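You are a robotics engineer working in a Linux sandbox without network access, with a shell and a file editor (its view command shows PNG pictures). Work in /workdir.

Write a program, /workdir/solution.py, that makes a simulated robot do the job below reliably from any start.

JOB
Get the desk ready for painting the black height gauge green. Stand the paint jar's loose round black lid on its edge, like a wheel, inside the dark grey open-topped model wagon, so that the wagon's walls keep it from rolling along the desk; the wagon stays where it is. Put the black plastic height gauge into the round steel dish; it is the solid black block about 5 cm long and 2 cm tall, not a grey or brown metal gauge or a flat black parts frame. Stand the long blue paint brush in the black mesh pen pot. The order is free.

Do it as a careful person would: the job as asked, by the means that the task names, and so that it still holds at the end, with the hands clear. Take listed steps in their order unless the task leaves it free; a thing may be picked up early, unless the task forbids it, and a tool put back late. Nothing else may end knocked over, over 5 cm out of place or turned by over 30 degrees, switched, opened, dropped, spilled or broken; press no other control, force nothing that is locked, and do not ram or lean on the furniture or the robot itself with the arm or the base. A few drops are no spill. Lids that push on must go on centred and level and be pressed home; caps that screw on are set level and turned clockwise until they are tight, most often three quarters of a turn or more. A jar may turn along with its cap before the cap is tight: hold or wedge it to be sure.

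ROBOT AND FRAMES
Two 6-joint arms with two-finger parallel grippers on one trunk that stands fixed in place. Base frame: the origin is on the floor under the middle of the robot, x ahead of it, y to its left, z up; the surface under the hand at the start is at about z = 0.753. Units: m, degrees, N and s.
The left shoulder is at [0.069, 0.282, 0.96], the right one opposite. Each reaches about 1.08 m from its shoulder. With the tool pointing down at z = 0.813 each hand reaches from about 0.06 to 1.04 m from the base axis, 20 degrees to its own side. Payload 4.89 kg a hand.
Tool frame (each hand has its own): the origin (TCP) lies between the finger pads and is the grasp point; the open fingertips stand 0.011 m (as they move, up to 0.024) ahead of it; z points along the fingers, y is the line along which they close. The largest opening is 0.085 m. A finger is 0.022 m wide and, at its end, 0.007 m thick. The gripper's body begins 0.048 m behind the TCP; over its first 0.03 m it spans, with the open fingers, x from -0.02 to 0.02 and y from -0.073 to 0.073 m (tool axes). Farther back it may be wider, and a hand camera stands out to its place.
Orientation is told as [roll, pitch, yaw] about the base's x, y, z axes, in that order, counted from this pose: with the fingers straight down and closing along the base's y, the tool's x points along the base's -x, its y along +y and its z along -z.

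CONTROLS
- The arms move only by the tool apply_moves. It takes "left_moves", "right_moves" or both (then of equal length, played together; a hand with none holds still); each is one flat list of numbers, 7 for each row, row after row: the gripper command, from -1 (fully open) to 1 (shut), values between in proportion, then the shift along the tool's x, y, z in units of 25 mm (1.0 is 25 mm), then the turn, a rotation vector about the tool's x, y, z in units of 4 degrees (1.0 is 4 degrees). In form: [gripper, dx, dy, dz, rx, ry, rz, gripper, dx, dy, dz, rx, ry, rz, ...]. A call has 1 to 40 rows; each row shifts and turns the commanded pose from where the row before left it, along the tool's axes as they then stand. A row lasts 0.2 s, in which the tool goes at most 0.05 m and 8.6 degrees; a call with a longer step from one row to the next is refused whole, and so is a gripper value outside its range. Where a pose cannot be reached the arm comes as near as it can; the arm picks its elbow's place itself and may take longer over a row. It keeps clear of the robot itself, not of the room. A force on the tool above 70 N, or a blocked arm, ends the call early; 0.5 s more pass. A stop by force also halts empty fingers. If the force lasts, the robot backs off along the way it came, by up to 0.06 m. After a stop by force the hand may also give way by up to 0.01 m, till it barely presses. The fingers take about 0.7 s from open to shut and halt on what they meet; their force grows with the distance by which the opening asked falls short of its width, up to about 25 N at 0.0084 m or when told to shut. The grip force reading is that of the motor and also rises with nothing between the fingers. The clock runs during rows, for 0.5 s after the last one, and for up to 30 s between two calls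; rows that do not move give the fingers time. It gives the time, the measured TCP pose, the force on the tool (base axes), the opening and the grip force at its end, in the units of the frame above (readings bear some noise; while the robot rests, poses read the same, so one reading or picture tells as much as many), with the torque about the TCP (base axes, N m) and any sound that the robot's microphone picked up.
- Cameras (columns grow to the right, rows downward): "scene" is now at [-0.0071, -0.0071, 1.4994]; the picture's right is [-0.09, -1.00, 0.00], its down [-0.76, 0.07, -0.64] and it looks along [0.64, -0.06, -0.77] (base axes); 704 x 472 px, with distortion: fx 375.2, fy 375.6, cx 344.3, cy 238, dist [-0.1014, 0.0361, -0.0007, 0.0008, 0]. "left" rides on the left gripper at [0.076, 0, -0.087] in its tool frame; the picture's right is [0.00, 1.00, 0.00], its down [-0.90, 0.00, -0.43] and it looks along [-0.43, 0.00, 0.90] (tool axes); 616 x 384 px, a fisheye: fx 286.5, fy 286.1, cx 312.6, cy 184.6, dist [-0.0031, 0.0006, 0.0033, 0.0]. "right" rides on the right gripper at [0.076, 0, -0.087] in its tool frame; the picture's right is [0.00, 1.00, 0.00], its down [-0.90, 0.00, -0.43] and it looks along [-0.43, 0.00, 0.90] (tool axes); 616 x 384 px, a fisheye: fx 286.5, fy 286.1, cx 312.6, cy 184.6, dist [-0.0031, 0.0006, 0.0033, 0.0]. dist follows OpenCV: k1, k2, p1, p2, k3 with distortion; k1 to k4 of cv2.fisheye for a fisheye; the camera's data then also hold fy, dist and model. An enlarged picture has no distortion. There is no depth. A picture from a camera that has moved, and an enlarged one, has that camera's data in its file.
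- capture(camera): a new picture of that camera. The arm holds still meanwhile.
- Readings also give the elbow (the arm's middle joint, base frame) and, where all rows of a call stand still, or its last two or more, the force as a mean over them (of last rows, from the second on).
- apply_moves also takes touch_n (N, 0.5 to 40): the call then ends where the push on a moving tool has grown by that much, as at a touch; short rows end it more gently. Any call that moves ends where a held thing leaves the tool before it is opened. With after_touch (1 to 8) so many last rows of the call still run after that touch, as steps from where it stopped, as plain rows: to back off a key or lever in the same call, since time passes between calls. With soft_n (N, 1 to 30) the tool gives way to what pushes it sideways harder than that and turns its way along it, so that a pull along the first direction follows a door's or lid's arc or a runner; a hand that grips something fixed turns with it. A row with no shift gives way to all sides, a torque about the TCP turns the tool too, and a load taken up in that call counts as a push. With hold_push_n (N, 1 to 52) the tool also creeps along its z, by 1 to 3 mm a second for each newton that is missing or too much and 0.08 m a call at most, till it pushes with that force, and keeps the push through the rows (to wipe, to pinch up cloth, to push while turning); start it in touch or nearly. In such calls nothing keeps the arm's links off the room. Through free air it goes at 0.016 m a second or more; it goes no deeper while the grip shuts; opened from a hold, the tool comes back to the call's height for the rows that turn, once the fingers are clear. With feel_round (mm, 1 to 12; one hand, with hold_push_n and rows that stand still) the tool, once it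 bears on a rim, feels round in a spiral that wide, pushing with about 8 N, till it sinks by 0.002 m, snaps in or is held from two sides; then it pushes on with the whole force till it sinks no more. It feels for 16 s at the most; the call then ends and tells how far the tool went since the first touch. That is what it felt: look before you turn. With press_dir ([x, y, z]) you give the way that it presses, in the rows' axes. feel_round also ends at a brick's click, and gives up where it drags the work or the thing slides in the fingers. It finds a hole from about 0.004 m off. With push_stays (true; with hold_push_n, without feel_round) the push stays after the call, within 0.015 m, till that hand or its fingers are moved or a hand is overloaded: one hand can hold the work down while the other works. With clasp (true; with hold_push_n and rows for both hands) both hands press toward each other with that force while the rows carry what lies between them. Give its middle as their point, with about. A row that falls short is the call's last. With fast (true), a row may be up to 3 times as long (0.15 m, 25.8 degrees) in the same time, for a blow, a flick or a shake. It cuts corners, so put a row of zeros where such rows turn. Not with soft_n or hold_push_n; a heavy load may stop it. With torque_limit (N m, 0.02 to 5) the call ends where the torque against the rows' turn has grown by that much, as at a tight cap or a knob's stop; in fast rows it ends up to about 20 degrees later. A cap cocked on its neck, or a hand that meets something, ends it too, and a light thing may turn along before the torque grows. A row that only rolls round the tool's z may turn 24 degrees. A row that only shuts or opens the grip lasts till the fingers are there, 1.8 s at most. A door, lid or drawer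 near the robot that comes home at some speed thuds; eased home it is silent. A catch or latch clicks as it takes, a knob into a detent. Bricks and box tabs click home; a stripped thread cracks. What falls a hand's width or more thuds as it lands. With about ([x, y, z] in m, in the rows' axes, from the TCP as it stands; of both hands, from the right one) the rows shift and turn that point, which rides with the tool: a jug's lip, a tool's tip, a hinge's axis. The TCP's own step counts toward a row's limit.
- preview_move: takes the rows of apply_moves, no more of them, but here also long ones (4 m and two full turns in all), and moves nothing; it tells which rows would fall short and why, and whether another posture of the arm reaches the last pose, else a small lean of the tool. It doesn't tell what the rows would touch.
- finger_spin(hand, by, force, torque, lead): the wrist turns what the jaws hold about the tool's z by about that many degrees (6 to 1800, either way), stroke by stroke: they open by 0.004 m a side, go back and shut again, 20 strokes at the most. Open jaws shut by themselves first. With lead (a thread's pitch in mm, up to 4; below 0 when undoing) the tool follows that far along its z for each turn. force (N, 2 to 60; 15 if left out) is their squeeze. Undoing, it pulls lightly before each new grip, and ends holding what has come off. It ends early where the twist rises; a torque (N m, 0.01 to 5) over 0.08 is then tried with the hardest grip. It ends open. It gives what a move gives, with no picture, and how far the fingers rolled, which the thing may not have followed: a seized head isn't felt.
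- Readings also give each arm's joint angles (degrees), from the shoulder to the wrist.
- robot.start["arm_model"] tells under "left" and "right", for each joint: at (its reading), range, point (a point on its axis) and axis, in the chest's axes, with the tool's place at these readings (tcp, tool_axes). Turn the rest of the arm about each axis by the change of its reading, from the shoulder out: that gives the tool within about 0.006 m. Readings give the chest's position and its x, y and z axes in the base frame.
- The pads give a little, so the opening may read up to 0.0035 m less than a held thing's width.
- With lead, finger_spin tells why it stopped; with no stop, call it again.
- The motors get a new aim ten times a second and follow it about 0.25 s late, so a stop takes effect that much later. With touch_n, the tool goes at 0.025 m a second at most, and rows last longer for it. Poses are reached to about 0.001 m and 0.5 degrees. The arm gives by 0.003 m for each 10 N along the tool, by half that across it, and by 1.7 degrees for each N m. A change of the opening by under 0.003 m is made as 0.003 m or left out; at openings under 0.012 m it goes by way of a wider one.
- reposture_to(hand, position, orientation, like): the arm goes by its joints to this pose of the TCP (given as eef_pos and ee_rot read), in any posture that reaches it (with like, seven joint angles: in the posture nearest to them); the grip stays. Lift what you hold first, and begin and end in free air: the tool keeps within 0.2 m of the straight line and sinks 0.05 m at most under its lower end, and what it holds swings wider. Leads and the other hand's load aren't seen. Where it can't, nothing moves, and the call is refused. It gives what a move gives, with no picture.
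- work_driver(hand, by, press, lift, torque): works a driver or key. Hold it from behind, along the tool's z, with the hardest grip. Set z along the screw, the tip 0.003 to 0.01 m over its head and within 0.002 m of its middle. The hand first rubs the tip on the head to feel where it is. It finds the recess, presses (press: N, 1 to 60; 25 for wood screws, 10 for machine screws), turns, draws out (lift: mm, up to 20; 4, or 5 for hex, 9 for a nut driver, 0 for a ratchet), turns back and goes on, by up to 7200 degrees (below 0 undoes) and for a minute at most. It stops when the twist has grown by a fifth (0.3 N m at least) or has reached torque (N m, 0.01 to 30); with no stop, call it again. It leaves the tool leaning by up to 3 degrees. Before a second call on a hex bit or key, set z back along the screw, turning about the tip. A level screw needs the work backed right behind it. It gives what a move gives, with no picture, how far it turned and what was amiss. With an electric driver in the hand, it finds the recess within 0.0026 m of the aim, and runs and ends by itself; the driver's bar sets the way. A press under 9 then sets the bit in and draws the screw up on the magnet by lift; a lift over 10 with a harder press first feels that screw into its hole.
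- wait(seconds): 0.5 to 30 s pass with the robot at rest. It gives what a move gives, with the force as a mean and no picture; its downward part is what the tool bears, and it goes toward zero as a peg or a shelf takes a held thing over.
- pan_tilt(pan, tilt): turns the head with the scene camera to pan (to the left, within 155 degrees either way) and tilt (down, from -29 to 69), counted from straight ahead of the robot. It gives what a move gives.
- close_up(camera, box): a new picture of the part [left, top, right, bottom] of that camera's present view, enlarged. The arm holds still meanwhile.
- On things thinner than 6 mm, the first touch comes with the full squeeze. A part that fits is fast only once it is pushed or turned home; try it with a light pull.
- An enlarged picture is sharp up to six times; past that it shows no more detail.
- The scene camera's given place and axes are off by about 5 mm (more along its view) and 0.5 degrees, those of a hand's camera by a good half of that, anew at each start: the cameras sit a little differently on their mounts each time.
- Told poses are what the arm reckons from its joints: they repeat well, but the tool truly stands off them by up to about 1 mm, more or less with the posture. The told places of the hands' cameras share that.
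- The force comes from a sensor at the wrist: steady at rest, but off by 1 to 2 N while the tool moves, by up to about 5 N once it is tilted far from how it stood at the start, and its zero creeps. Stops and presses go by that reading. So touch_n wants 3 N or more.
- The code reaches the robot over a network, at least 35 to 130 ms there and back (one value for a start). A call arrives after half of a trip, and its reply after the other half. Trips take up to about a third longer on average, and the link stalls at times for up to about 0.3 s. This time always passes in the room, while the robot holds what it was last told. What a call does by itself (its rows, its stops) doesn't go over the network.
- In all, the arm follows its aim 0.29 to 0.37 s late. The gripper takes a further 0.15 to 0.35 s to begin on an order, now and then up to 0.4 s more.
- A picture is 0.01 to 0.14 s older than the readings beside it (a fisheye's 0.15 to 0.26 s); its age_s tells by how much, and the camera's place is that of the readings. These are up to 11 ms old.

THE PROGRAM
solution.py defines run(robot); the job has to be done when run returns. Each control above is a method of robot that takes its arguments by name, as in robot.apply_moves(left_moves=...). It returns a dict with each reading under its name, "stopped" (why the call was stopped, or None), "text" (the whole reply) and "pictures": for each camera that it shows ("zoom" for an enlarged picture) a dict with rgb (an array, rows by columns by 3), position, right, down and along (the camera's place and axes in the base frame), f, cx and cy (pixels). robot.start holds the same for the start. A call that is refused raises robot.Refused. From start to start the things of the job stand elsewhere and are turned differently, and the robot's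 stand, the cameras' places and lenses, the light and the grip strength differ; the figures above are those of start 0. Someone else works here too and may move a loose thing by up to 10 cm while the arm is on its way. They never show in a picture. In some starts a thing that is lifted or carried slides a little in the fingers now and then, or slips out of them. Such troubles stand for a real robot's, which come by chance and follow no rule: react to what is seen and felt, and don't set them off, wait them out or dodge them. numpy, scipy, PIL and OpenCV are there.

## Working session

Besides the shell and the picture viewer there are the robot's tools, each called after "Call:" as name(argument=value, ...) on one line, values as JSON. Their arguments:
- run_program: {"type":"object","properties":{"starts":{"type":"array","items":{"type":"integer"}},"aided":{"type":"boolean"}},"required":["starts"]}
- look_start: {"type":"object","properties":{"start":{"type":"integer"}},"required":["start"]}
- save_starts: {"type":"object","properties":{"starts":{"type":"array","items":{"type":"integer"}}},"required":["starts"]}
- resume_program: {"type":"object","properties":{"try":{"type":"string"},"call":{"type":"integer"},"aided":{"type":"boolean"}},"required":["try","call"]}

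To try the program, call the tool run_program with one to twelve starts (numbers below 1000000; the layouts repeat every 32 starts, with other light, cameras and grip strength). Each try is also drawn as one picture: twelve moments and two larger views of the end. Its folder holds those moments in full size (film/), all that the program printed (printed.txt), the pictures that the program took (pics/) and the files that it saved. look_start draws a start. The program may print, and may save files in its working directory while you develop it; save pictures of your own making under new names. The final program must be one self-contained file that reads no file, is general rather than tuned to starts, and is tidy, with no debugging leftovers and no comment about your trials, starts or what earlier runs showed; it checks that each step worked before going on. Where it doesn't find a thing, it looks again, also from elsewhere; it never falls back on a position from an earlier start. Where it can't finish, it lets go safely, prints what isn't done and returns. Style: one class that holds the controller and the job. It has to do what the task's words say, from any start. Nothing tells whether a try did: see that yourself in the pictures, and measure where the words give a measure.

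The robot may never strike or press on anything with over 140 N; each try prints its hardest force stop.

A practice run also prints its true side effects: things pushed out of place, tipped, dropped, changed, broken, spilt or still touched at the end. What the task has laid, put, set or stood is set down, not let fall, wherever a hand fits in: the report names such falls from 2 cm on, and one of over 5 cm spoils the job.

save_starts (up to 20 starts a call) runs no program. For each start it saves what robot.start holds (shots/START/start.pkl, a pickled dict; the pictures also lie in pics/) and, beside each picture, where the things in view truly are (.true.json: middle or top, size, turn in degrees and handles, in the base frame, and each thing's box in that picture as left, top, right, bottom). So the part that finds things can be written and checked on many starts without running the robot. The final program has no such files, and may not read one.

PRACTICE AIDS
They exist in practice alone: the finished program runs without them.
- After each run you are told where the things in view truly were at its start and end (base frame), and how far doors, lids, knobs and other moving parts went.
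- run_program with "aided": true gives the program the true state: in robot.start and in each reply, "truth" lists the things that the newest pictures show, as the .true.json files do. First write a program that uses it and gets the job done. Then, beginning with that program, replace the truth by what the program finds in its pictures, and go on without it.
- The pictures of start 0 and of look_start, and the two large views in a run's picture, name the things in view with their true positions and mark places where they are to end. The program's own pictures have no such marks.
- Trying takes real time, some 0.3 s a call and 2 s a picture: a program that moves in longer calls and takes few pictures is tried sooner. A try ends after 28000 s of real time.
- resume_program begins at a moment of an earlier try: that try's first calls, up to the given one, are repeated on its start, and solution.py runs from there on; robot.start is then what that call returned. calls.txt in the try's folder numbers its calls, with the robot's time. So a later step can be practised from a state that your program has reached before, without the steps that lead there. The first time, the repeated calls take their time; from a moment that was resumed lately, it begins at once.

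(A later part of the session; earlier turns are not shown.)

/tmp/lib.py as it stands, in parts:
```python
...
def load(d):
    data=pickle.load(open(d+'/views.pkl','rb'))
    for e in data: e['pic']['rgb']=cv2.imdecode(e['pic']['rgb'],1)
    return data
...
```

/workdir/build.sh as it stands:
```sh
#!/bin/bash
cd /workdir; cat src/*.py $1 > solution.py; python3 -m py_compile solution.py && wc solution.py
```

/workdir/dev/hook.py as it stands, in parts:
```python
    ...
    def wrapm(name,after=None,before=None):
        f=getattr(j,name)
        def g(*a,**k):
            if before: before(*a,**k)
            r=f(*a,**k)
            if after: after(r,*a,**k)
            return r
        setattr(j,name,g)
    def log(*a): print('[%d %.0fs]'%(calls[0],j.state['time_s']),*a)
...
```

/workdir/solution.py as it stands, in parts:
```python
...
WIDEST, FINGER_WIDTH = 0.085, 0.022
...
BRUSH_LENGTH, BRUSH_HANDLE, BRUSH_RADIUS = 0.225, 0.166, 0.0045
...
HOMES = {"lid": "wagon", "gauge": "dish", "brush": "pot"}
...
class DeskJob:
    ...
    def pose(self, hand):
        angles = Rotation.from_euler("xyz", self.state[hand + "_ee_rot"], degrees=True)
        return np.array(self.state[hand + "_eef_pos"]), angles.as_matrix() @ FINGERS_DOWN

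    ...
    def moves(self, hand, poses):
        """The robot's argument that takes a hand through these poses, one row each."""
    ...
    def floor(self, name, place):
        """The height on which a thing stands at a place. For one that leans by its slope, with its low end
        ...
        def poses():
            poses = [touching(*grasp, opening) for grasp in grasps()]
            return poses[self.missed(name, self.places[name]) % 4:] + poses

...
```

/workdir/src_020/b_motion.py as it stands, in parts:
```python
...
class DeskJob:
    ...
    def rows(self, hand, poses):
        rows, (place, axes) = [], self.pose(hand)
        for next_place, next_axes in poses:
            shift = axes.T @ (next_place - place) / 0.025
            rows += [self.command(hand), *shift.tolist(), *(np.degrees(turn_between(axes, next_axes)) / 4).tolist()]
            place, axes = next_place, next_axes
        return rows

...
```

Call:
run_program(starts=[512,513,514,515,516,517,518,519,520,521,522,523])

```text
start 512: the program ran to its end; ended at 206 s after 156 calls; force stops 0; side effects: none; picture: runs/036_start512/film.png
truly, at the start (base frame, m): green paint lid middle [0.382, 0.0, 0.755], turned -90.0 degrees; open wagon floor top [0.597, 0.081, 0.765], turned -3.0 degrees; black height gauge middle [0.72, -0.07, 0.763], turned 57.0 degrees; dish top [0.504, -0.324, 0.764], turned -31.0 degrees; art brush middle [0.475, 0.19, 0.755], turned -165.0 degrees; pen pot middle [0.517, 0.343, 0.799], turned -153.0 degrees; open wagon middle [0.597, 0.081, 0.767], turned -3.0 degrees; tweezers middle [0.703, 0.234, 0.757], turned -58.0 degrees; green paint jar middle [0.402, -0.089, 0.77], turned -147.0 degrees; tweezers leg middle [0.705,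 0.239, 0.757], turned to -0.0 degrees (shut 0.0, open 5.0); steel parts dish middle [0.504, -0.324, 0.771], turned -31.0 degrees
truly, at the end (base frame, m): green paint lid middle [0.599, 0.08, 0.781], turned -3.0 degrees; open wagon floor top [0.597, 0.081, 0.765], turned -3.0 degrees; black height gauge middle [0.53, -0.322, 0.774], turned 90.0 degrees; dish top [0.504, -0.324, 0.764], turned -31.0 degrees; art brush middle [0.518, 0.313, 0.847], turned -85.0 degrees; pen pot middle [0.517, 0.343, 0.799], turned -153.0 degrees
truly, parts that move: tweezers leg turns from 0 (shut) to 5 (open) degrees: -0 at the start, -0 to -0 on the way, -0 at the end; speed knob turns from 0 (shut) to 270 (open) degrees: 0 at the start, 0 to 0 on the way, 0 at the end; keyboard forward arrow key slides from 0 (shut) to 4 (open) mm: -0 at the start, -0 to -0 on the way, -0 at the end; keyboard down arrow key slides from 0 (shut) to 4 (open) mm: -0 at the start, -0 to -0 on the way, -0 at the end; ink pad lid turns from 0 (shut) to 178 (open) degrees: 178 at the start, 178 to 178 on the way, 178 at the end
The lid stands in the wagon, the gauge lies in the dish and the brush stands in the pot.

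start 513: the program ran to its end; ended at 286 s after 194 calls; force stops 0; side effects: none; picture: runs/036_start513/film.png
truly, at the start (base frame, m): green paint lid middle [0.382, 0.0, 0.755], turned -90.0 degrees; open wagon floor top [0.552, 0.168, 0.765], turned -1.0 degrees; black height gauge middle [0.822, -0.244, 0.763], turned -67.0 degrees; dish top [0.548, -0.388, 0.764], turned 46.0 degrees; art brush middle [0.44, 0.25, 0.755], turned 0.0 degrees; pen pot middle [0.448, 0.32, 0.799], turned -23.0 degrees; open wagon middle [0.552, 0.168, 0.767], turned -1.0 degrees; green paint jar middle [0.436, 0.063, 0.77], turned -59.0 degrees; steel parts dish middle [0.548, -0.388, 0.771], turned 46.0 degrees; tweezers middle [0.703, 0.234, 0.757], turned -58.0 degrees; tweezers leg middle [0.705, 0.239, 0.757], turned to -0.0 degrees (shut 0.0, open 5.0); studded height gauge middle [0.766, -0.016, 0.759], turned -82.0 degrees; scratched height gauge middle [0.745, 0.019, 0.759], turned 180.0 degrees; zip bag middle [0.813, -0.102, 0.754], its own corners [[0.786, -0.079, 0.753], [0.794, -0.131, 0.754], [0.839, -0.124, 0.754], [0.832, -0.073, 0.753]], 100% lying open; leaflet bag middle [0.832, -0.119, 0.753], its own corners [[0.792, -0.077, 0.753], [0.787, -0.155, 0.753], [0.871, -0.16, 0.753], [0.876, -0.083, 0.753]], 100% lying open; grey height gauge middle [0.786, 0.026, 0.76], turned -53.0 degrees
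truly, at the end (base frame, m): green paint lid middle [0.55, 0.168, 0.781], turned 4.0 degrees; open wagon floor top [0.553, 0.168, 0.765], turned -1.0 degrees; black height gauge middle [0.549, -0.355, 0.774], turned 0.0 degrees; dish top [0.548, -0.388, 0.764], turned 46.0 degrees; art brush middle [0.452, 0.29, 0.846], turned -82.0 degrees; pen pot middle [0.448, 0.32, 0.799], turned -23.0 degrees
truly, parts that move: tweezers leg turns from 0 (shut) to 5 (open) degrees: -0 at the start, -0 to -0 on the way, -0 at the end; keyboard forward arrow key slides from 0 (shut) to 4 (open) mm: -0 at the start, -0 to -0 on the way, -0 at the end; keyboard down arrow key slides from 0 (shut) to 4 (open) mm: -0 at the start, -0 to -0 on the way, -0 at the end; keyboard back arrow key slides from 0 (shut) to 4 (open) mm: -0 at the start, -0 to -0 on the way, -0 at the end; keyboard second ctrl key slides from 0 (shut) to 4 (open) mm: -0 at the start, -0 to -0 on the way, -0 at the end; keyboard up arrow key slides from 0 (shut) to 4 (open) mm: -0 at the start, -0 to -0 on the way, -0 at the end; keyboard menu key slides from 0 (shut) to 4 (open) mm: -0 at the start, -0 to -0 on the way, -0 at the end; keyboard second shift key slides from 0 (shut) to 4 (open) mm: -0 at the start, -0 to -0 on the way, -0 at the end
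Setback: the brush lies too tight to be gripped near its bristles.
The lid stands in the wagon, the gauge lies in the dish and the brush stands in the pot.

start 514: the program ran to its end; ended at 217 s after 155 calls; force stops 0; side effects: none; picture: runs/036_start514/film.png
truly, at the start (base frame, m): green paint lid middle [0.382, 0.0, 0.755], turned -90.0 degrees; open wagon floor top [0.483, 0.132, 0.765], turned -180.0 degrees; black height gauge middle [0.801, -0.231, 0.763], turned 116.0 degrees; dish top [0.504, -0.298, 0.764], turned -14.0 degrees; art brush middle [0.51, 0.446, 0.755], turned 8.0 degrees; pen pot middle [0.472, 0.253, 0.799], turned 9.0 degrees; steel parts dish middle [0.504, -0.298, 0.771], turned -14.0 degrees; green paint jar middle [0.438, -0.094, 0.77], turned -59.0 degrees; open wagon middle [0.483, 0.132, 0.767], turned -180.0 degrees; model shunter middle [0.71, -0.535, 0.794], turned -90.0 degrees; zip bag middle [0.813, -0.102, 0.754], its own corners [[0.786, -0.079, 0.753], [0.794, -0.131, 0.754], [0.839, -0.124, 0.754], [0.832, -0.073, 0.753]], 100% lying open; leaflet bag middle [0.832, -0.119, 0.753], its own corners [[0.792, -0.077, 0.753], [0.787, -0.155, 0.753], [0.871, -0.16, 0.753], [0.876, -0.083, 0.753]], 100% lying open; tweezers middle [0.703, 0.234, 0.757], turned -58.0 degrees; studded height gauge middle [0.766, -0.016, 0.759], turned -82.0 degrees; tweezers leg middle [0.705, 0.239, 0.757], turned to -0.0 degrees (shut 0.0, open 5.0)
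truly, at the end (base frame, m): green paint lid middle [0.486, 0.132, 0.781], turned -1.0 degrees; open wagon floor top [0.483, 0.132, 0.765], turned -180.0 degrees; black height gauge middle [0.53, -0.283, 0.774], turned 120.0 degrees; dish top [0.504, -0.298, 0.764], turned -14.0 degrees; art brush middle [0.477, 0.223, 0.847], turned -87.0 degrees; pen pot middle [0.472, 0.253, 0.799], turned 9.0 degrees
truly, parts that move: tweezers leg turns from 0 (shut) to 5 (open) degrees: -0 at the start, -0 to -0 on the way, -0 at the end; keyboard down arrow key slides from 0 (shut) to 4 (open) mm: -0 at the start, -0 to -0 on the way, -0 at the end; keyboard forward arrow key slides from 0 (shut) to 4 (open) mm: -0 at the start, -0 to -0 on the way, -0 at the end; keyboard back arrow key slides from 0 (shut) to 4 (open) mm: -0 at the start, -0 to -0 on the way, -0 at the end; keyboard second ctrl key slides from 0 (shut) to 4 (open) mm: -0 at the start, -0 to -0 on the way, -0 at the end; keyboard up arrow key slides from 0 (shut) to 4 (open) mm: -0 at the start, -0 to -0 on the way, -0 at the end; keyboard menu key slides from 0 (shut) to 4 (open) mm: -0 at the start, -0 to -0 on the way, -0 at the end; keyboard second shift key slides from 0 (shut) to 4 (open) mm: -0 at the start, -0 to -0 on the way, -0 at the end
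The lid stands in the wagon, the gauge lies in the dish and the brush stands in the pot.

start 515: the program ran to its end; ended at 206 s after 156 calls; force stops 0; side effects: none; picture: runs/036_start515/film.png
truly, at the start (base frame, m): green paint lid middle [0.382, 0.0, 0.755], turned -90.0 degrees; open wagon floor top [0.497, 0.074, 0.765], turned 23.0 degrees; black height gauge middle [0.662, -0.202, 0.763], turned 107.0 degrees; dish top [0.485, -0.323, 0.764], turned -55.0 degrees; art brush middle [0.441, 0.188, 0.755], turned -25.0 degrees; pen pot middle [0.599, 0.448, 0.799], turned -29.0 degrees; tweezers middle [0.703, 0.234, 0.757], turned -58.0 degrees; tweezers leg middle [0.705, 0.239, 0.757], turned to -0.0 degrees (shut 0.0, open 5.0); green paint jar middle [0.555, -0.136, 0.77], turned 136.0 degrees; sprue offcut middle [0.489, -0.308, 0.765], turned -35.0 degrees; steel parts dish middle [0.485, -0.323, 0.771], turned -55.0 degrees; cross screwdriver middle [0.82, 0.41, 0.765], turned -4.0 degrees; sprue offcut middle [0.48, -0.337, 0.765], turned -20.0 degrees; small screwdriver middle [0.74, 0.555, 0.754], turned 28.0 degrees; pencil middle [0.86, 0.375, 0.754], turned 1.0 degrees; open wagon middle [0.497, 0.074, 0.767], turned 23.0 degrees
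truly, at the end (base frame, m): green paint lid middle [0.496, 0.074, 0.781], turned 28.0 degrees; open wagon floor top [0.497, 0.074, 0.765], turned 23.0 degrees; black height gauge middle [0.457, -0.314, 0.774], turned 74.0 degrees; dish top [0.485, -0.323, 0.764], turned -55.0 degrees; art brush middle [0.599, 0.418, 0.847], turned -81.0 degrees; pen pot middle [0.599, 0.448, 0.799], turned -29.0 degrees; sprue offcut middle [0.48, -0.337, 0.765], turned -20.0 degrees; steel parts dish middle [0.485, -0.323, 0.771], turned -55.0 degrees; sprue offcut middle [0.489, -0.308, 0.765], turned -35.0 degrees
truly, parts that move: tweezers leg turns from 0 (shut) to 5 (open) degrees: -0 at the start, -0 to -0 on the way, -0 at the end; keyboard down arrow key slides from 0 (shut) to 4 (open) mm: -0 at the start, -0 to -0 on the way, -0 at the end; keyboard back arrow key slides from 0 (shut) to 4 (open) mm: -0 at the start, -0 to -0 on the way, -0 at the end; keyboard forward arrow key slides from 0 (shut) to 4 (open) mm: -0 at the start, -0 to -0 on the way, -0 at the end; speed knob turns from 0 (shut) to 270 (open) degrees: 0 at the start, 0 to 0 on the way, 0 at the end; desk lamp head turns from -25 (shut) to 50 (open) degrees: -0 at the start, -0 to -0 on the way, -0 at the end; ink pad lid turns from 0 (shut) to 178 (open) degrees: 178 at the start, 178 to 178 on the way, 178 at the end; scale tare button slides from 0 (shut) to 2 (open) mm: -0 at the start, -0 to -0 on the way, -0 at the end
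The lid stands in the wagon, the gauge lies in the dish and the brush stands in the pot.

start 516: the program ran to its end; ended at 228 s after 198 calls; force stops 0; side effects: none; picture: runs/036_start516/film.png
truly, at the start (base frame, m): green paint lid middle [0.332, -0.05, 0.755], turned -90.0 degrees; open wagon floor top [0.462, -0.093, 0.765], turned -60.0 degrees; black height gauge middle [0.615, -0.205, 0.763], turned 61.0 degrees; dish top [0.503, -0.529, 0.764], turned -14.0 degrees; art brush middle [0.354, 0.354, 0.755], turned -72.0 degrees; pen pot middle [0.562, 0.433, 0.799], turned -13.0 degrees; desk lamp head middle [0.916, 0.129, 1.17], turned to -0.0 degrees (shut -25.0, open 50.0); tweezers middle [0.653, 0.184, 0.757], turned -58.0 degrees; tweezers leg middle [0.655, 0.189, 0.757], turned to -0.0 degrees (shut 0.0, open 5.0); open wagon middle [0.462, -0.093, 0.767], turned -60.0 degrees
truly, at the end (base frame, m): green paint lid middle [0.463, -0.095, 0.781], turned 121.0 degrees; open wagon floor top [0.462, -0.093, 0.765], turned -60.0 degrees; black height gauge middle [0.527, -0.51, 0.774], turned 119.0 degrees; dish top [0.503, -0.529, 0.764], turned -14.0 degrees; art brush middle [0.571, 0.404, 0.847], turned -79.0 degrees; pen pot middle [0.562, 0.433, 0.799], turned -13.0 degrees
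truly, parts that move: desk lamp head turns from -25 (shut) to 50 (open) degrees: -0 at the start, -0 to -0 on the way, -0 at the end; tweezers leg turns from 0 (shut) to 5 (open) degrees: -0 at the start, -0 to -0 on the way, -0 at the end; speed knob turns from 0 (shut) to 270 (open) degrees: 0 at the start, 0 to 0 on the way, 0 at the end; direction slider slides from 0 (shut) to 18 (open) mm: 18 at the start, 18 to 18 on the way, 18 at the end; throttle power key slides from 0 (shut) to 2 (open) mm: -0 at the start, -0 to -0 on the way, -0 at the end; keyboard forward arrow key slides from 0 (shut) to 4 (open) mm: -0 at the start, -0 to -0 on the way, -0 at the end; keyboard down arrow key slides from 0 (shut) to 4 (open) mm: -0 at the start, -0 to -0 on the way, -0 at the end; keyboard back arrow key slides from 0 (shut) to 4 (open) mm: -0 at the start, -0 to -0 on the way, -0 at the end
The lid stands in the wagon, the gauge lies in the dish and the brush stands in the pot.

start 517: the program ran to its end; ended at 217 s after 158 calls; force stops 0; side effects: none; picture: runs/036_start517/film.png
truly, at the start (base frame, m): green paint lid middle [0.382, 0.0, 0.755], turned -90.0 degrees; open wagon floor top [0.451, 0.251, 0.765], turned 40.0 degrees; black height gauge middle [0.772, -0.2, 0.763], turned 101.0 degrees; dish top [0.502, -0.324, 0.764], turned 132.0 degrees; art brush middle [0.434, 0.357, 0.755], turned -22.0 degrees; pen pot middle [0.582, 0.272, 0.799], turned -95.0 degrees; steel parts dish middle [0.502, -0.324, 0.771], turned 132.0 degrees; open wagon middle [0.451, 0.251, 0.767], turned 40.0 degrees; green paint jar middle [0.599, 0.062, 0.77], turned -51.0 degrees; tweezers middle [0.703, 0.234, 0.757], turned -58.0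 degrees; tweezers leg middle [0.705, 0.239, 0.757], turned to -0.0 degrees (shut 0.0, open 5.0); zip bag middle [0.813, -0.102, 0.754], its own corners [[0.786, -0.079, 0.753], [0.794, -0.131, 0.754], [0.839, -0.124, 0.754], [0.832, -0.073, 0.753]], 100% lying open; model shunter middle [0.71, -0.535, 0.794], turned -90.0 degrees; leaflet bag middle [0.832, -0.119, 0.753], its own corners [[0.792, -0.077, 0.753], [0.787, -0.155, 0.753], [0.871, -0.16, 0.753], [0.876, -0.083, 0.753]], 100% lying open; studded height gauge middle [0.766, -0.016, 0.759], turned -82.0 degrees
truly, at the end (base frame, m): green paint lid middle [0.452, 0.251, 0.781], turned 41.0 degrees; open wagon floor top [0.451, 0.251, 0.765], turned 40.0 degrees; black height gauge middle [0.472, -0.316, 0.774], turned 76.0 degrees; dish top [0.502, -0.324, 0.764], turned 132.0 degrees; art brush middle [0.579, 0.242, 0.847], turned -93.0 degrees; pen pot middle [0.582, 0.272, 0.799], turned -95.0 degrees
truly, parts that move: tweezers leg turns from 0 (shut) to 5 (open) degrees: -0 at the start, -0 to -0 on the way, -0 at the end; keyboard back arrow key slides from 0 (shut) to 4 (open) mm: -0 at the start, -0 to -0 on the way, -0 at the end; keyboard down arrow key slides from 0 (shut) to 4 (open) mm: -0 at the start, -0 to -0 on the way, -0 at the end; keyboard second ctrl key slides from 0 (shut) to 4 (open) mm: -0 at the start, -0 to -0 on the way, -0 at the end; keyboard forward arrow key slides from 0 (shut) to 4 (open) mm: -0 at the start, -0 to -0 on the way, -0 at the end; keyboard menu key slides from 0 (shut) to 4 (open) mm: -0 at the start, -0 to -0 on the way, -0 at the end; keyboard fn key slides from 0 (shut) to 4 (open) mm: -0 at the start, -0 to -0 on the way, -0 at the end; keyboard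 up arrow key slides from 0 (shut) to 4 (open) mm: -0 at the start, -0 to -0 on the way, -0 at the end
The lid stands in the wagon, the gauge lies in the dish and the brush stands in the pot.

start 518: the program ran to its end; ended at 301 s after 210 calls; force stops 0; side effects: none; picture: runs/036_start518/film.png
truly, at the start (base frame, m): green paint lid middle [0.382, 0.0, 0.755], turned -90.0 degrees; open wagon floor top [0.554, 0.02, 0.765], turned 83.0 degrees; black height gauge middle [0.686, -0.135, 0.763], turned 149.0 degrees; dish top [0.455, -0.469, 0.764], turned 95.0 degrees; art brush middle [0.439, 0.121, 0.755], turned -4.0 degrees; pen pot middle [0.54, 0.461, 0.799], turned -139.0 degrees; tweezers middle [0.703, 0.234, 0.757], turned -58.0 degrees; tweezers leg middle [0.705, 0.239, 0.757], turned to -0.0 degrees (shut 0.0, open 5.0); desk lamp head middle [0.966, 0.179, 1.17], turned to -0.0 degrees (shut -25.0, open 50.0); sprue offcut middle [0.466, -0.46, 0.765], turned 130.0 degrees; cross screwdriver middle [0.82, 0.41, 0.765], turned -4.0 degrees; steel parts dish middle [0.455, -0.469, 0.771], turned 95.0 degrees; model shunter middle [0.71, -0.535, 0.794], turned -90.0 degrees; open wagon middle [0.554, 0.02, 0.767], turned 83.0 degrees; zip bag middle [0.813, -0.102, 0.754], its own corners [[0.786, -0.079, 0.753], [0.794, -0.131, 0.754], [0.839, -0.124, 0.754], [0.832, -0.073, 0.753]], 100% lying open; pencil middle [0.86, 0.375, 0.754], turned 1.0 degrees
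truly, at the end (base frame, m): green paint lid middle [0.555, 0.02, 0.781], turned 87.0 degrees; open wagon floor top [0.554, 0.02, 0.765], turned 83.0 degrees; black height gauge middle [0.442, -0.443, 0.774], turned -150.0 degrees; dish top [0.455, -0.469, 0.764], turned 95.0 degrees; art brush middle [0.545, 0.431, 0.847], turned -75.0 degrees; pen pot middle [0.54, 0.461, 0.799], turned -139.0 degrees; steel parts dish middle [0.455, -0.469, 0.771], turned 95.0 degrees
truly, parts that move: tweezers leg turns from 0 (shut) to 5 (open) degrees: -0 at the start, -0 to -0 on the way, -0 at the end; desk lamp head turns from -25 (shut) to 50 (open) degrees: -0 at the start, -0 to -0 on the way, -0 at the end; open wagon axle turns from 0 (shut) to 360 (open) degrees: -0.3 at the start, -0.3 to -0.3 on the way, -0.3 at the end; open wagon axle turns from 0 (shut) to 360 (open) degrees: -0.3 at the start, -0.3 to -0.3 on the way, -0.3 at the end; keyboard fn key slides from 0 (shut) to 4 (open) mm: -0 at the start, -0 to -0 on the way, -0 at the end; keyboard menu key slides from 0 (shut) to 4 (open) mm: -0 at the start, -0 to -0 on the way, -0 at the end; speed knob turns from 0 (shut) to 270 (open) degrees: 0 at the start, 0 to 0 on the way, 0 at the end; direction slider slides from 0 (shut) to 18 (open) mm: 18 at the start, 18 to 18 on the way, 18 at the end
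Setback: the left hand stopped: stopped in row 7 (left hand): the held thing left the tool; the commanded pose is now the measured one.
The lid stands in the wagon, the gauge lies in the dish and the brush stands in the pot.

start 519: the program ran to its end; ended at 223 s after 186 calls; force stops 0; side effects: none; picture: runs/036_start519/film.png
truly, at the start (base frame, m): green paint lid middle [0.432, 0.05, 0.755], turned -90.0 degrees; open wagon floor top [0.613, 0.12, 0.765], turned -172.0 degrees; black height gauge middle [0.774, -0.186, 0.763], turned 34.0 degrees; dish top [0.499, -0.392, 0.764], turned -55.0 degrees; art brush middle [0.512, 0.13, 0.755], turned -86.0 degrees; pen pot middle [0.625, 0.413, 0.799], turned -25.0 degrees; green paint jar middle [0.468, -0.143, 0.77], turned -43.0 degrees; steel parts dish middle [0.499, -0.392, 0.771], turned -55.0 degrees; sprue offcut middle [0.494, -0.406, 0.765], turned -20.0 degrees; open wagon middle [0.613, 0.12, 0.767], turned -172.0 degrees; tweezers middle [0.753, 0.284, 0.757], turned -58.0 degrees; tweezers leg middle [0.755, 0.289, 0.757], turned to -0.0 degrees (shut 0.0, open 5.0); scratched height gauge middle [0.795, 0.069, 0.759], turned 180.0 degrees; desk lamp head middle [1.016, 0.229, 1.17], turned to -0.0 degrees (shut -25.0, open 50.0)
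truly, at the end (base frame, m): green paint lid middle [0.613, 0.119, 0.781], turned 13.0 degrees; open wagon floor top [0.613, 0.12, 0.765], turned -172.0 degrees; black height gauge middle [0.471, -0.376, 0.774], turned 60.0 degrees; dish top [0.499, -0.392, 0.764], turned -55.0 degrees; art brush middle [0.627, 0.383, 0.847], turned -83.0 degrees; pen pot middle [0.625, 0.413, 0.799], turned -25.0 degrees; sprue offcut middle [0.494, -0.406, 0.765], turned -20.0 degrees; steel parts dish middle [0.499, -0.392, 0.771], turned -55.0 degrees
truly, parts that move: tweezers leg turns from 0 (shut) to 5 (open) degrees: -0 at the start, -0 to -0 on the way, -0 at the end; desk lamp head turns from -25 (shut) to 50 (open) degrees: -0 at the start, -0 to -0 on the way, -0 at the end; keyboard second ctrl key slides from 0 (shut) to 4 (open) mm: -0 at the start, -0 to -0 on the way, -0 at the end; keyboard back arrow key slides from 0 (shut) to 4 (open) mm: -0 at the start, -0 to -0 on the way, -0 at the end; keyboard menu key slides from 0 (shut) to 4 (open) mm: -0 at the start, -0 to -0 on the way, -0 at the end; keyboard down arrow key slides from 0 (shut) to 4 (open) mm: -0 at the start, -0 to -0 on the way, -0 at the end; keyboard fn key slides from 0 (shut) to 4 (open) mm: -0 at the start, -0 to -0 on the way, -0 at the end; keyboard forward arrow key slides from 0 (shut) to 4 (open) mm: -0 at the start, -0 to -0 on the way, -0 at the end
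The lid stands in the wagon, the gauge lies in the dish and the brush stands in the pot.

start 520: the program ran to its end; ended at 217 s after 156 calls; force stops 0; side effects: none; picture: runs/036_start520/film.png
truly, at the start (base frame, m): green paint lid middle [0.382, 0.05, 0.755], turned -90.0 degrees; open wagon floor top [0.42, 0.223, 0.765], turned -115.0 degrees; black height gauge middle [0.691, -0.075, 0.763], turned -22.0 degrees; dish top [0.578, -0.475, 0.764], turned 63.0 degrees; art brush middle [0.439, 0.448, 0.755], turned -17.0 degrees; pen pot middle [0.593, 0.469, 0.799], turned -1.0 degrees; tweezers middle [0.703, 0.284, 0.757], turned -58.0 degrees; tweezers leg middle [0.705, 0.289, 0.757], turned to -0.0 degrees (shut 0.0, open 5.0); cross screwdriver middle [0.82, 0.46, 0.765], turned -4.0 degrees; green paint jar middle [0.466, -0.183, 0.77], turned 71.0 degrees; small screwdriver middle [0.74, 0.605, 0.754], turned 28.0 degrees; pencil middle [0.86, 0.425, 0.754], turned 1.0 degrees; desk lamp head middle [0.966, 0.229, 1.17], turned to -0.0 degrees (shut -25.0, open 50.0); rubber stamp middle [0.585, 0.69, 0.788], turned -90.0 degrees; open wagon middle [0.42, 0.223, 0.767], turned -115.0 degrees; zip bag middle [0.813, -0.052, 0.754], its own corners [[0.786, -0.029, 0.753], [0.794, -0.081, 0.754], [0.839, -0.074, 0.754], [0.832, -0.023, 0.753]], 100% lying open
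truly, at the end (base frame, m): green paint lid middle [0.421, 0.225, 0.781], turned 65.0 degrees; open wagon floor top [0.42, 0.223, 0.765], turned -115.0 degrees; black height gauge middle [0.589, -0.505, 0.774], turned 15.0 degrees; dish top [0.578, -0.475, 0.764], turned 63.0 degrees; art brush middle [0.597, 0.44, 0.847], turned -76.0 degrees; pen pot middle [0.593, 0.469, 0.799], turned -1.0 degrees
truly, parts that move: tweezers leg turns from 0 (shut) to 5 (open) degrees: -0 at the start, -0 to -0 on the way, -0 at the end; desk lamp head turns from -25 (shut) to 50 (open) degrees: -0 at the start, -0 to -0 on the way, -0 at the end; keyboard second alt key slides from 0 (shut) to 4 (open) mm: -0 at the start, -0 to -0 on the way, -0 at the end; speed knob turns from 0 (shut) to 270 (open) degrees: 0 at the start, 0 to 0 on the way, 0 at the end; direction slider slides from 0 (shut) to 18 (open) mm: 18 at the start, 18 to 18 on the way, 18 at the end; throttle power key slides from 0 (shut) to 2 (open) mm: -0 at the start, -0 to -0 on the way, -0 at the end; model shunter axle turns from 0 (shut) to 360 (open) degrees: 0 at the start, 0 to 0 on the way, 0 at the end; ink pad lid turns from 0 (shut) to 178 (open) degrees: 178 at the start, 178 to 178 on the way, 178 at the end
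The lid stands in the wagon, the gauge lies in the dish and the brush stands in the pot.

start 521: the program ran to its end; ended at 225 s after 168 calls; force stops 0; side effects: none; picture: runs/036_start521/film.png
truly, at the start (base frame, m): green paint lid middle [0.382, 0.0, 0.755], turned -90.0 degrees; open wagon floor top [0.489, 0.135, 0.765], turned -56.0 degrees; black height gauge middle [0.741, -0.146, 0.763], turned -27.0 degrees; dish top [0.499, -0.442, 0.764], turned 145.0 degrees; art brush middle [0.444, 0.378, 0.755], turned 4.0 degrees; pen pot middle [0.617, 0.422, 0.799], turned 83.0 degrees; open wagon middle [0.489, 0.135, 0.767], turned -56.0 degrees; green paint jar middle [0.602, -0.091, 0.77], turned 60.0 degrees; tweezers middle [0.703, 0.234, 0.757], turned -58.0 degrees; tweezers leg middle [0.705, 0.239, 0.757], turned to -0.0 degrees (shut 0.0, open 5.0); studded height gauge middle [0.766, -0.016, 0.759], turned -82.0 degrees; sprue offcut middle [0.499, -0.428, 0.765], turned -180.0 degrees; scratched height gauge middle [0.745, 0.019, 0.759], turned 180.0 degrees; zip bag middle [0.813, -0.102, 0.754], its own corners [[0.786, -0.079, 0.753], [0.794, -0.131, 0.754], [0.839, -0.124, 0.754], [0.832, -0.073, 0.753]], 100% lying open; steel parts dish middle [0.499, -0.442, 0.771], turned 145.0 degrees
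truly, at the end (base frame, m): green paint lid middle [0.49, 0.134, 0.781], turned -57.0 degrees; open wagon floor top [0.489, 0.135, 0.765], turned -56.0 degrees; black height gauge middle [0.473, -0.445, 0.774], turned -91.0 degrees; dish top [0.499, -0.442, 0.764], turned 145.0 degrees; art brush middle [0.62, 0.393, 0.847], turned -82.0 degrees; pen pot middle [0.617, 0.422, 0.799], turned 83.0 degrees; sprue offcut middle [0.499, -0.428, 0.765], turned -180.0 degrees; sprue offcut middle [0.5, -0.458, 0.765], turned 165.0 degrees; steel parts dish middle [0.499, -0.442, 0.771], turned 145.0 degrees
truly, parts that move: tweezers leg turns from 0 (shut) to 5 (open) degrees: -0 at the start, -0 to -0 on the way, -0 at the end; keyboard fn key slides from 0 (shut) to 4 (open) mm: -0 at the start, -0 to -0 on the way, -0 at the end; keyboard menu key slides from 0 (shut) to 4 (open) mm: -0 at the start, -0 to -0 on the way, -0 at the end; keyboard second alt key slides from 0 (shut) to 4 (open) mm: -0 at the start, -0 to -0 on the way, -0 at the end; keyboard second ctrl key slides from 0 (shut) to 4 (open) mm: -0 at the start, -0 to -0 on the way, -0 at the end; keyboard back arrow key slides from 0 (shut) to 4 (open) mm: -0 at the start, -0 to -0 on the way, -0 at the end; speed knob turns from 0 (shut) to 270 (open) degrees: 0 at the start, 0 to 0 on the way, 0 at the end; direction slider slides from 0 (shut) to 18 (open) mm: 18 at the start, 18 to 18 on the way, 18 at the end
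Setback: the left hand stopped: stopped in row 22 (left hand): the held thing left the tool; the commanded pose is now the measured one.
The lid stands in the wagon, the gauge lies in the dish and the brush stands in the pot.

start 522: the program ran to its end; ended at 210 s after 155 calls; force stops 0; side effects: none; picture: runs/036_start522/film.png
truly, at the start (base frame, m): green paint lid middle [0.432, 0.0, 0.755], turned -90.0 degrees; open wagon floor top [0.507, -0.077, 0.765], turned 3.0 degrees; black height gauge middle [0.875, -0.232, 0.763], turned -170.0 degrees; dish top [0.578, -0.511, 0.764], turned 92.0 degrees; art brush middle [0.576, 0.166, 0.755], turned -128.0 degrees; pen pot middle [0.656, 0.385, 0.799], turned -41.0 degrees; green paint jar middle [0.62, -0.278, 0.77], turned 137.0 degrees; open wagon middle [0.507, -0.077, 0.767], turned 3.0 degrees; steel parts dish middle [0.578, -0.511, 0.771], turned 92.0 degrees
truly, at the end (base frame, m): green paint lid middle [0.509, -0.078, 0.781], turned -178.0 degrees; open wagon floor top [0.507, -0.077, 0.765], turned 3.0 degrees; black height gauge middle [0.597, -0.541, 0.774], turned -150.0 degrees; dish top [0.578, -0.511, 0.764], turned 92.0 degrees; art brush middle [0.658, 0.356, 0.847], turned -84.0 degrees; pen pot middle [0.656, 0.385, 0.799], turned -41.0 degrees
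truly, parts that move: tweezers leg turns from 0 (shut) to 5 (open) degrees: -0 at the start, -0 to -0 on the way, -0 at the end; keyboard second ctrl key slides from 0 (shut) to 4 (open) mm: -0 at the start, -0 to -0 on the way, -0 at the end; keyboard back arrow key slides from 0 (shut) to 4 (open) mm: -0 at the start, -0 to -0 on the way, -0 at the end; keyboard menu key slides from 0 (shut) to 4 (open) mm: -0 at the start, -0 to -0 on the way, -0 at the end; keyboard down arrow key slides from 0 (shut) to 4 (open) mm: -0 at the start, -0 to -0 on the way, -0 at the end; keyboard fn key slides from 0 (shut) to 4 (open) mm: -0 at the start, -0 to -0 on the way, -0 at the end; keyboard second shift key slides from 0 (shut) to 4 (open) mm: -0 at the start, -0 to -0 on the way, -0 at the end; keyboard forward arrow key slides from 0 (shut) to 4 (open) mm: -0 at the start, -0 to -0 on the way, -0 at the end
The lid stands in the wagon, the gauge lies in the dish and the brush stands in the pot.

start 523: the program ran to its end; ended at 207 s after 160 calls; force stops 0; side effects: none; picture: runs/036_start523/film.png
truly, at the start (base frame, m): green paint lid middle [0.432, 0.0, 0.755], turned -90.0 degrees; open wagon floor top [0.504, 0.081, 0.765], turned 57.0 degrees; black height gauge middle [0.794, -0.201, 0.763], turned -169.0 degrees; dish top [0.594, -0.36, 0.764], turned -107.0 degrees; art brush middle [0.537, 0.279, 0.755], turned -137.0 degrees; pen pot middle [0.572, 0.5, 0.799], turned 81.0 degrees; green paint jar middle [0.445, -0.234, 0.77], turned -152.0 degrees; open wagon middle [0.504, 0.081, 0.767], turned 57.0 degrees; steel parts dish middle [0.594, -0.36, 0.771], turned -107.0 degrees; tweezers middle [0.753, 0.234, 0.757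], turned -58.0 degrees; tweezers leg middle [0.755, 0.239, 0.757], turned to -0.0 degrees (shut 0.0, open 5.0); scratched height gauge middle [0.795, 0.019, 0.759], turned 180.0 degrees; studded height gauge middle [0.816, -0.016, 0.759], turned -82.0 degrees
truly, at the end (base frame, m): green paint lid middle [0.506, 0.083, 0.781], turned 56.0 degrees; open wagon floor top [0.504, 0.081, 0.765], turned 57.0 degrees; black height gauge middle [0.579, -0.333, 0.774], turned -150.0 degrees; dish top [0.594, -0.36, 0.764], turned -107.0 degrees; art brush middle [0.584, 0.473, 0.847], turned -70.0 degrees; pen pot middle [0.572, 0.5, 0.799], turned 81.0 degrees
truly, parts that move: tweezers leg turns from 0 (shut) to 5 (open) degrees: -0 at the start, -0 to -0 on the way, -0 at the end; keyboard menu key slides from 0 (shut) to 4 (open) mm: -0 at the start, -0 to -0 on the way, -0 at the end; keyboard second ctrl key slides from 0 (shut) to 4 (open) mm: -0 at the start, -0 to -0 on the way, -0 at the end; keyboard fn key slides from 0 (shut) to 4 (open) mm: -0 at the start, -0 to -0 on the way, -0 at the end; keyboard back arrow key slides from 0 (shut) to 4 (open) mm: -0 at the start, -0 to -0 on the way, -0 at the end; keyboard second alt key slides from 0 (shut) to 4 (open) mm: -0 at the start, -0 to -0 on the way, -0 at the end; keyboard down arrow key slides from 0 (shut) to 4 (open) mm: -0 at the start, -0 to -0 on the way, -0 at the end; keyboard second shift key slides from 0 (shut) to 4 (open) mm: -0 at the start, -0 to -0 on the way, -0 at the end
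The lid stands in the wagon, the gauge lies in the dish and the brush stands in the pot.
```

```bash
cd /workdir; cp solution.py dev/final_036.py; cat > dev/x_jam2.py <<'E'

def extra(j,log,wrapm,T):
    rng=np.random.default_rng(); real=j.play; left=[3]
    HOMES.pop('lid'); HOMES.pop('gauge')
    def play(hand,poses,**o):
        l=j.load[hand]
        if not l or l.name!='brush' or j.opening[hand]!=0 or len(poses)<12 or not left[0] or o.get('touch_n')!=6.0: return real(hand,poses,**o)
        k=int(rng.integers(2,13))
        left[0]-=1; j.tiles.clear()
        ps=poses[:k+3]; rows=j.moves(hand,ps)[hand+'_moves']
        for i in range(k,len(ps)): rows[7*i]=float(1-2*(j.state[hand+'_opening']+0.02)/WIDEST)
        j.state=j.robot.apply_moves(**{hand+'_moves':rows}); j.state=j.robot.wait(seconds=1.0); real(hand,[j.pose(hand)])
        log('DROP',k,len(poses))
        return 'forced drop'
    j.play=play
    wrapm('is_stowed',lambda r,n,**k: log('STOWED',r,'slope %.0f perch %.3f'%(np.degrees(j.slopes['brush']),j.perches['brush']),np.round(j.places['brush'],3),'z %.3f'%(j.floor('brush',j.places['brush'])+BRUSH_RADIUS),T['art brush']['centre'],T['art brush']['yaw']))
E
./build.sh "dev/hook.py dev/x_jam2.py"
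```

```text
 1622 10438 90940 solution.py
```

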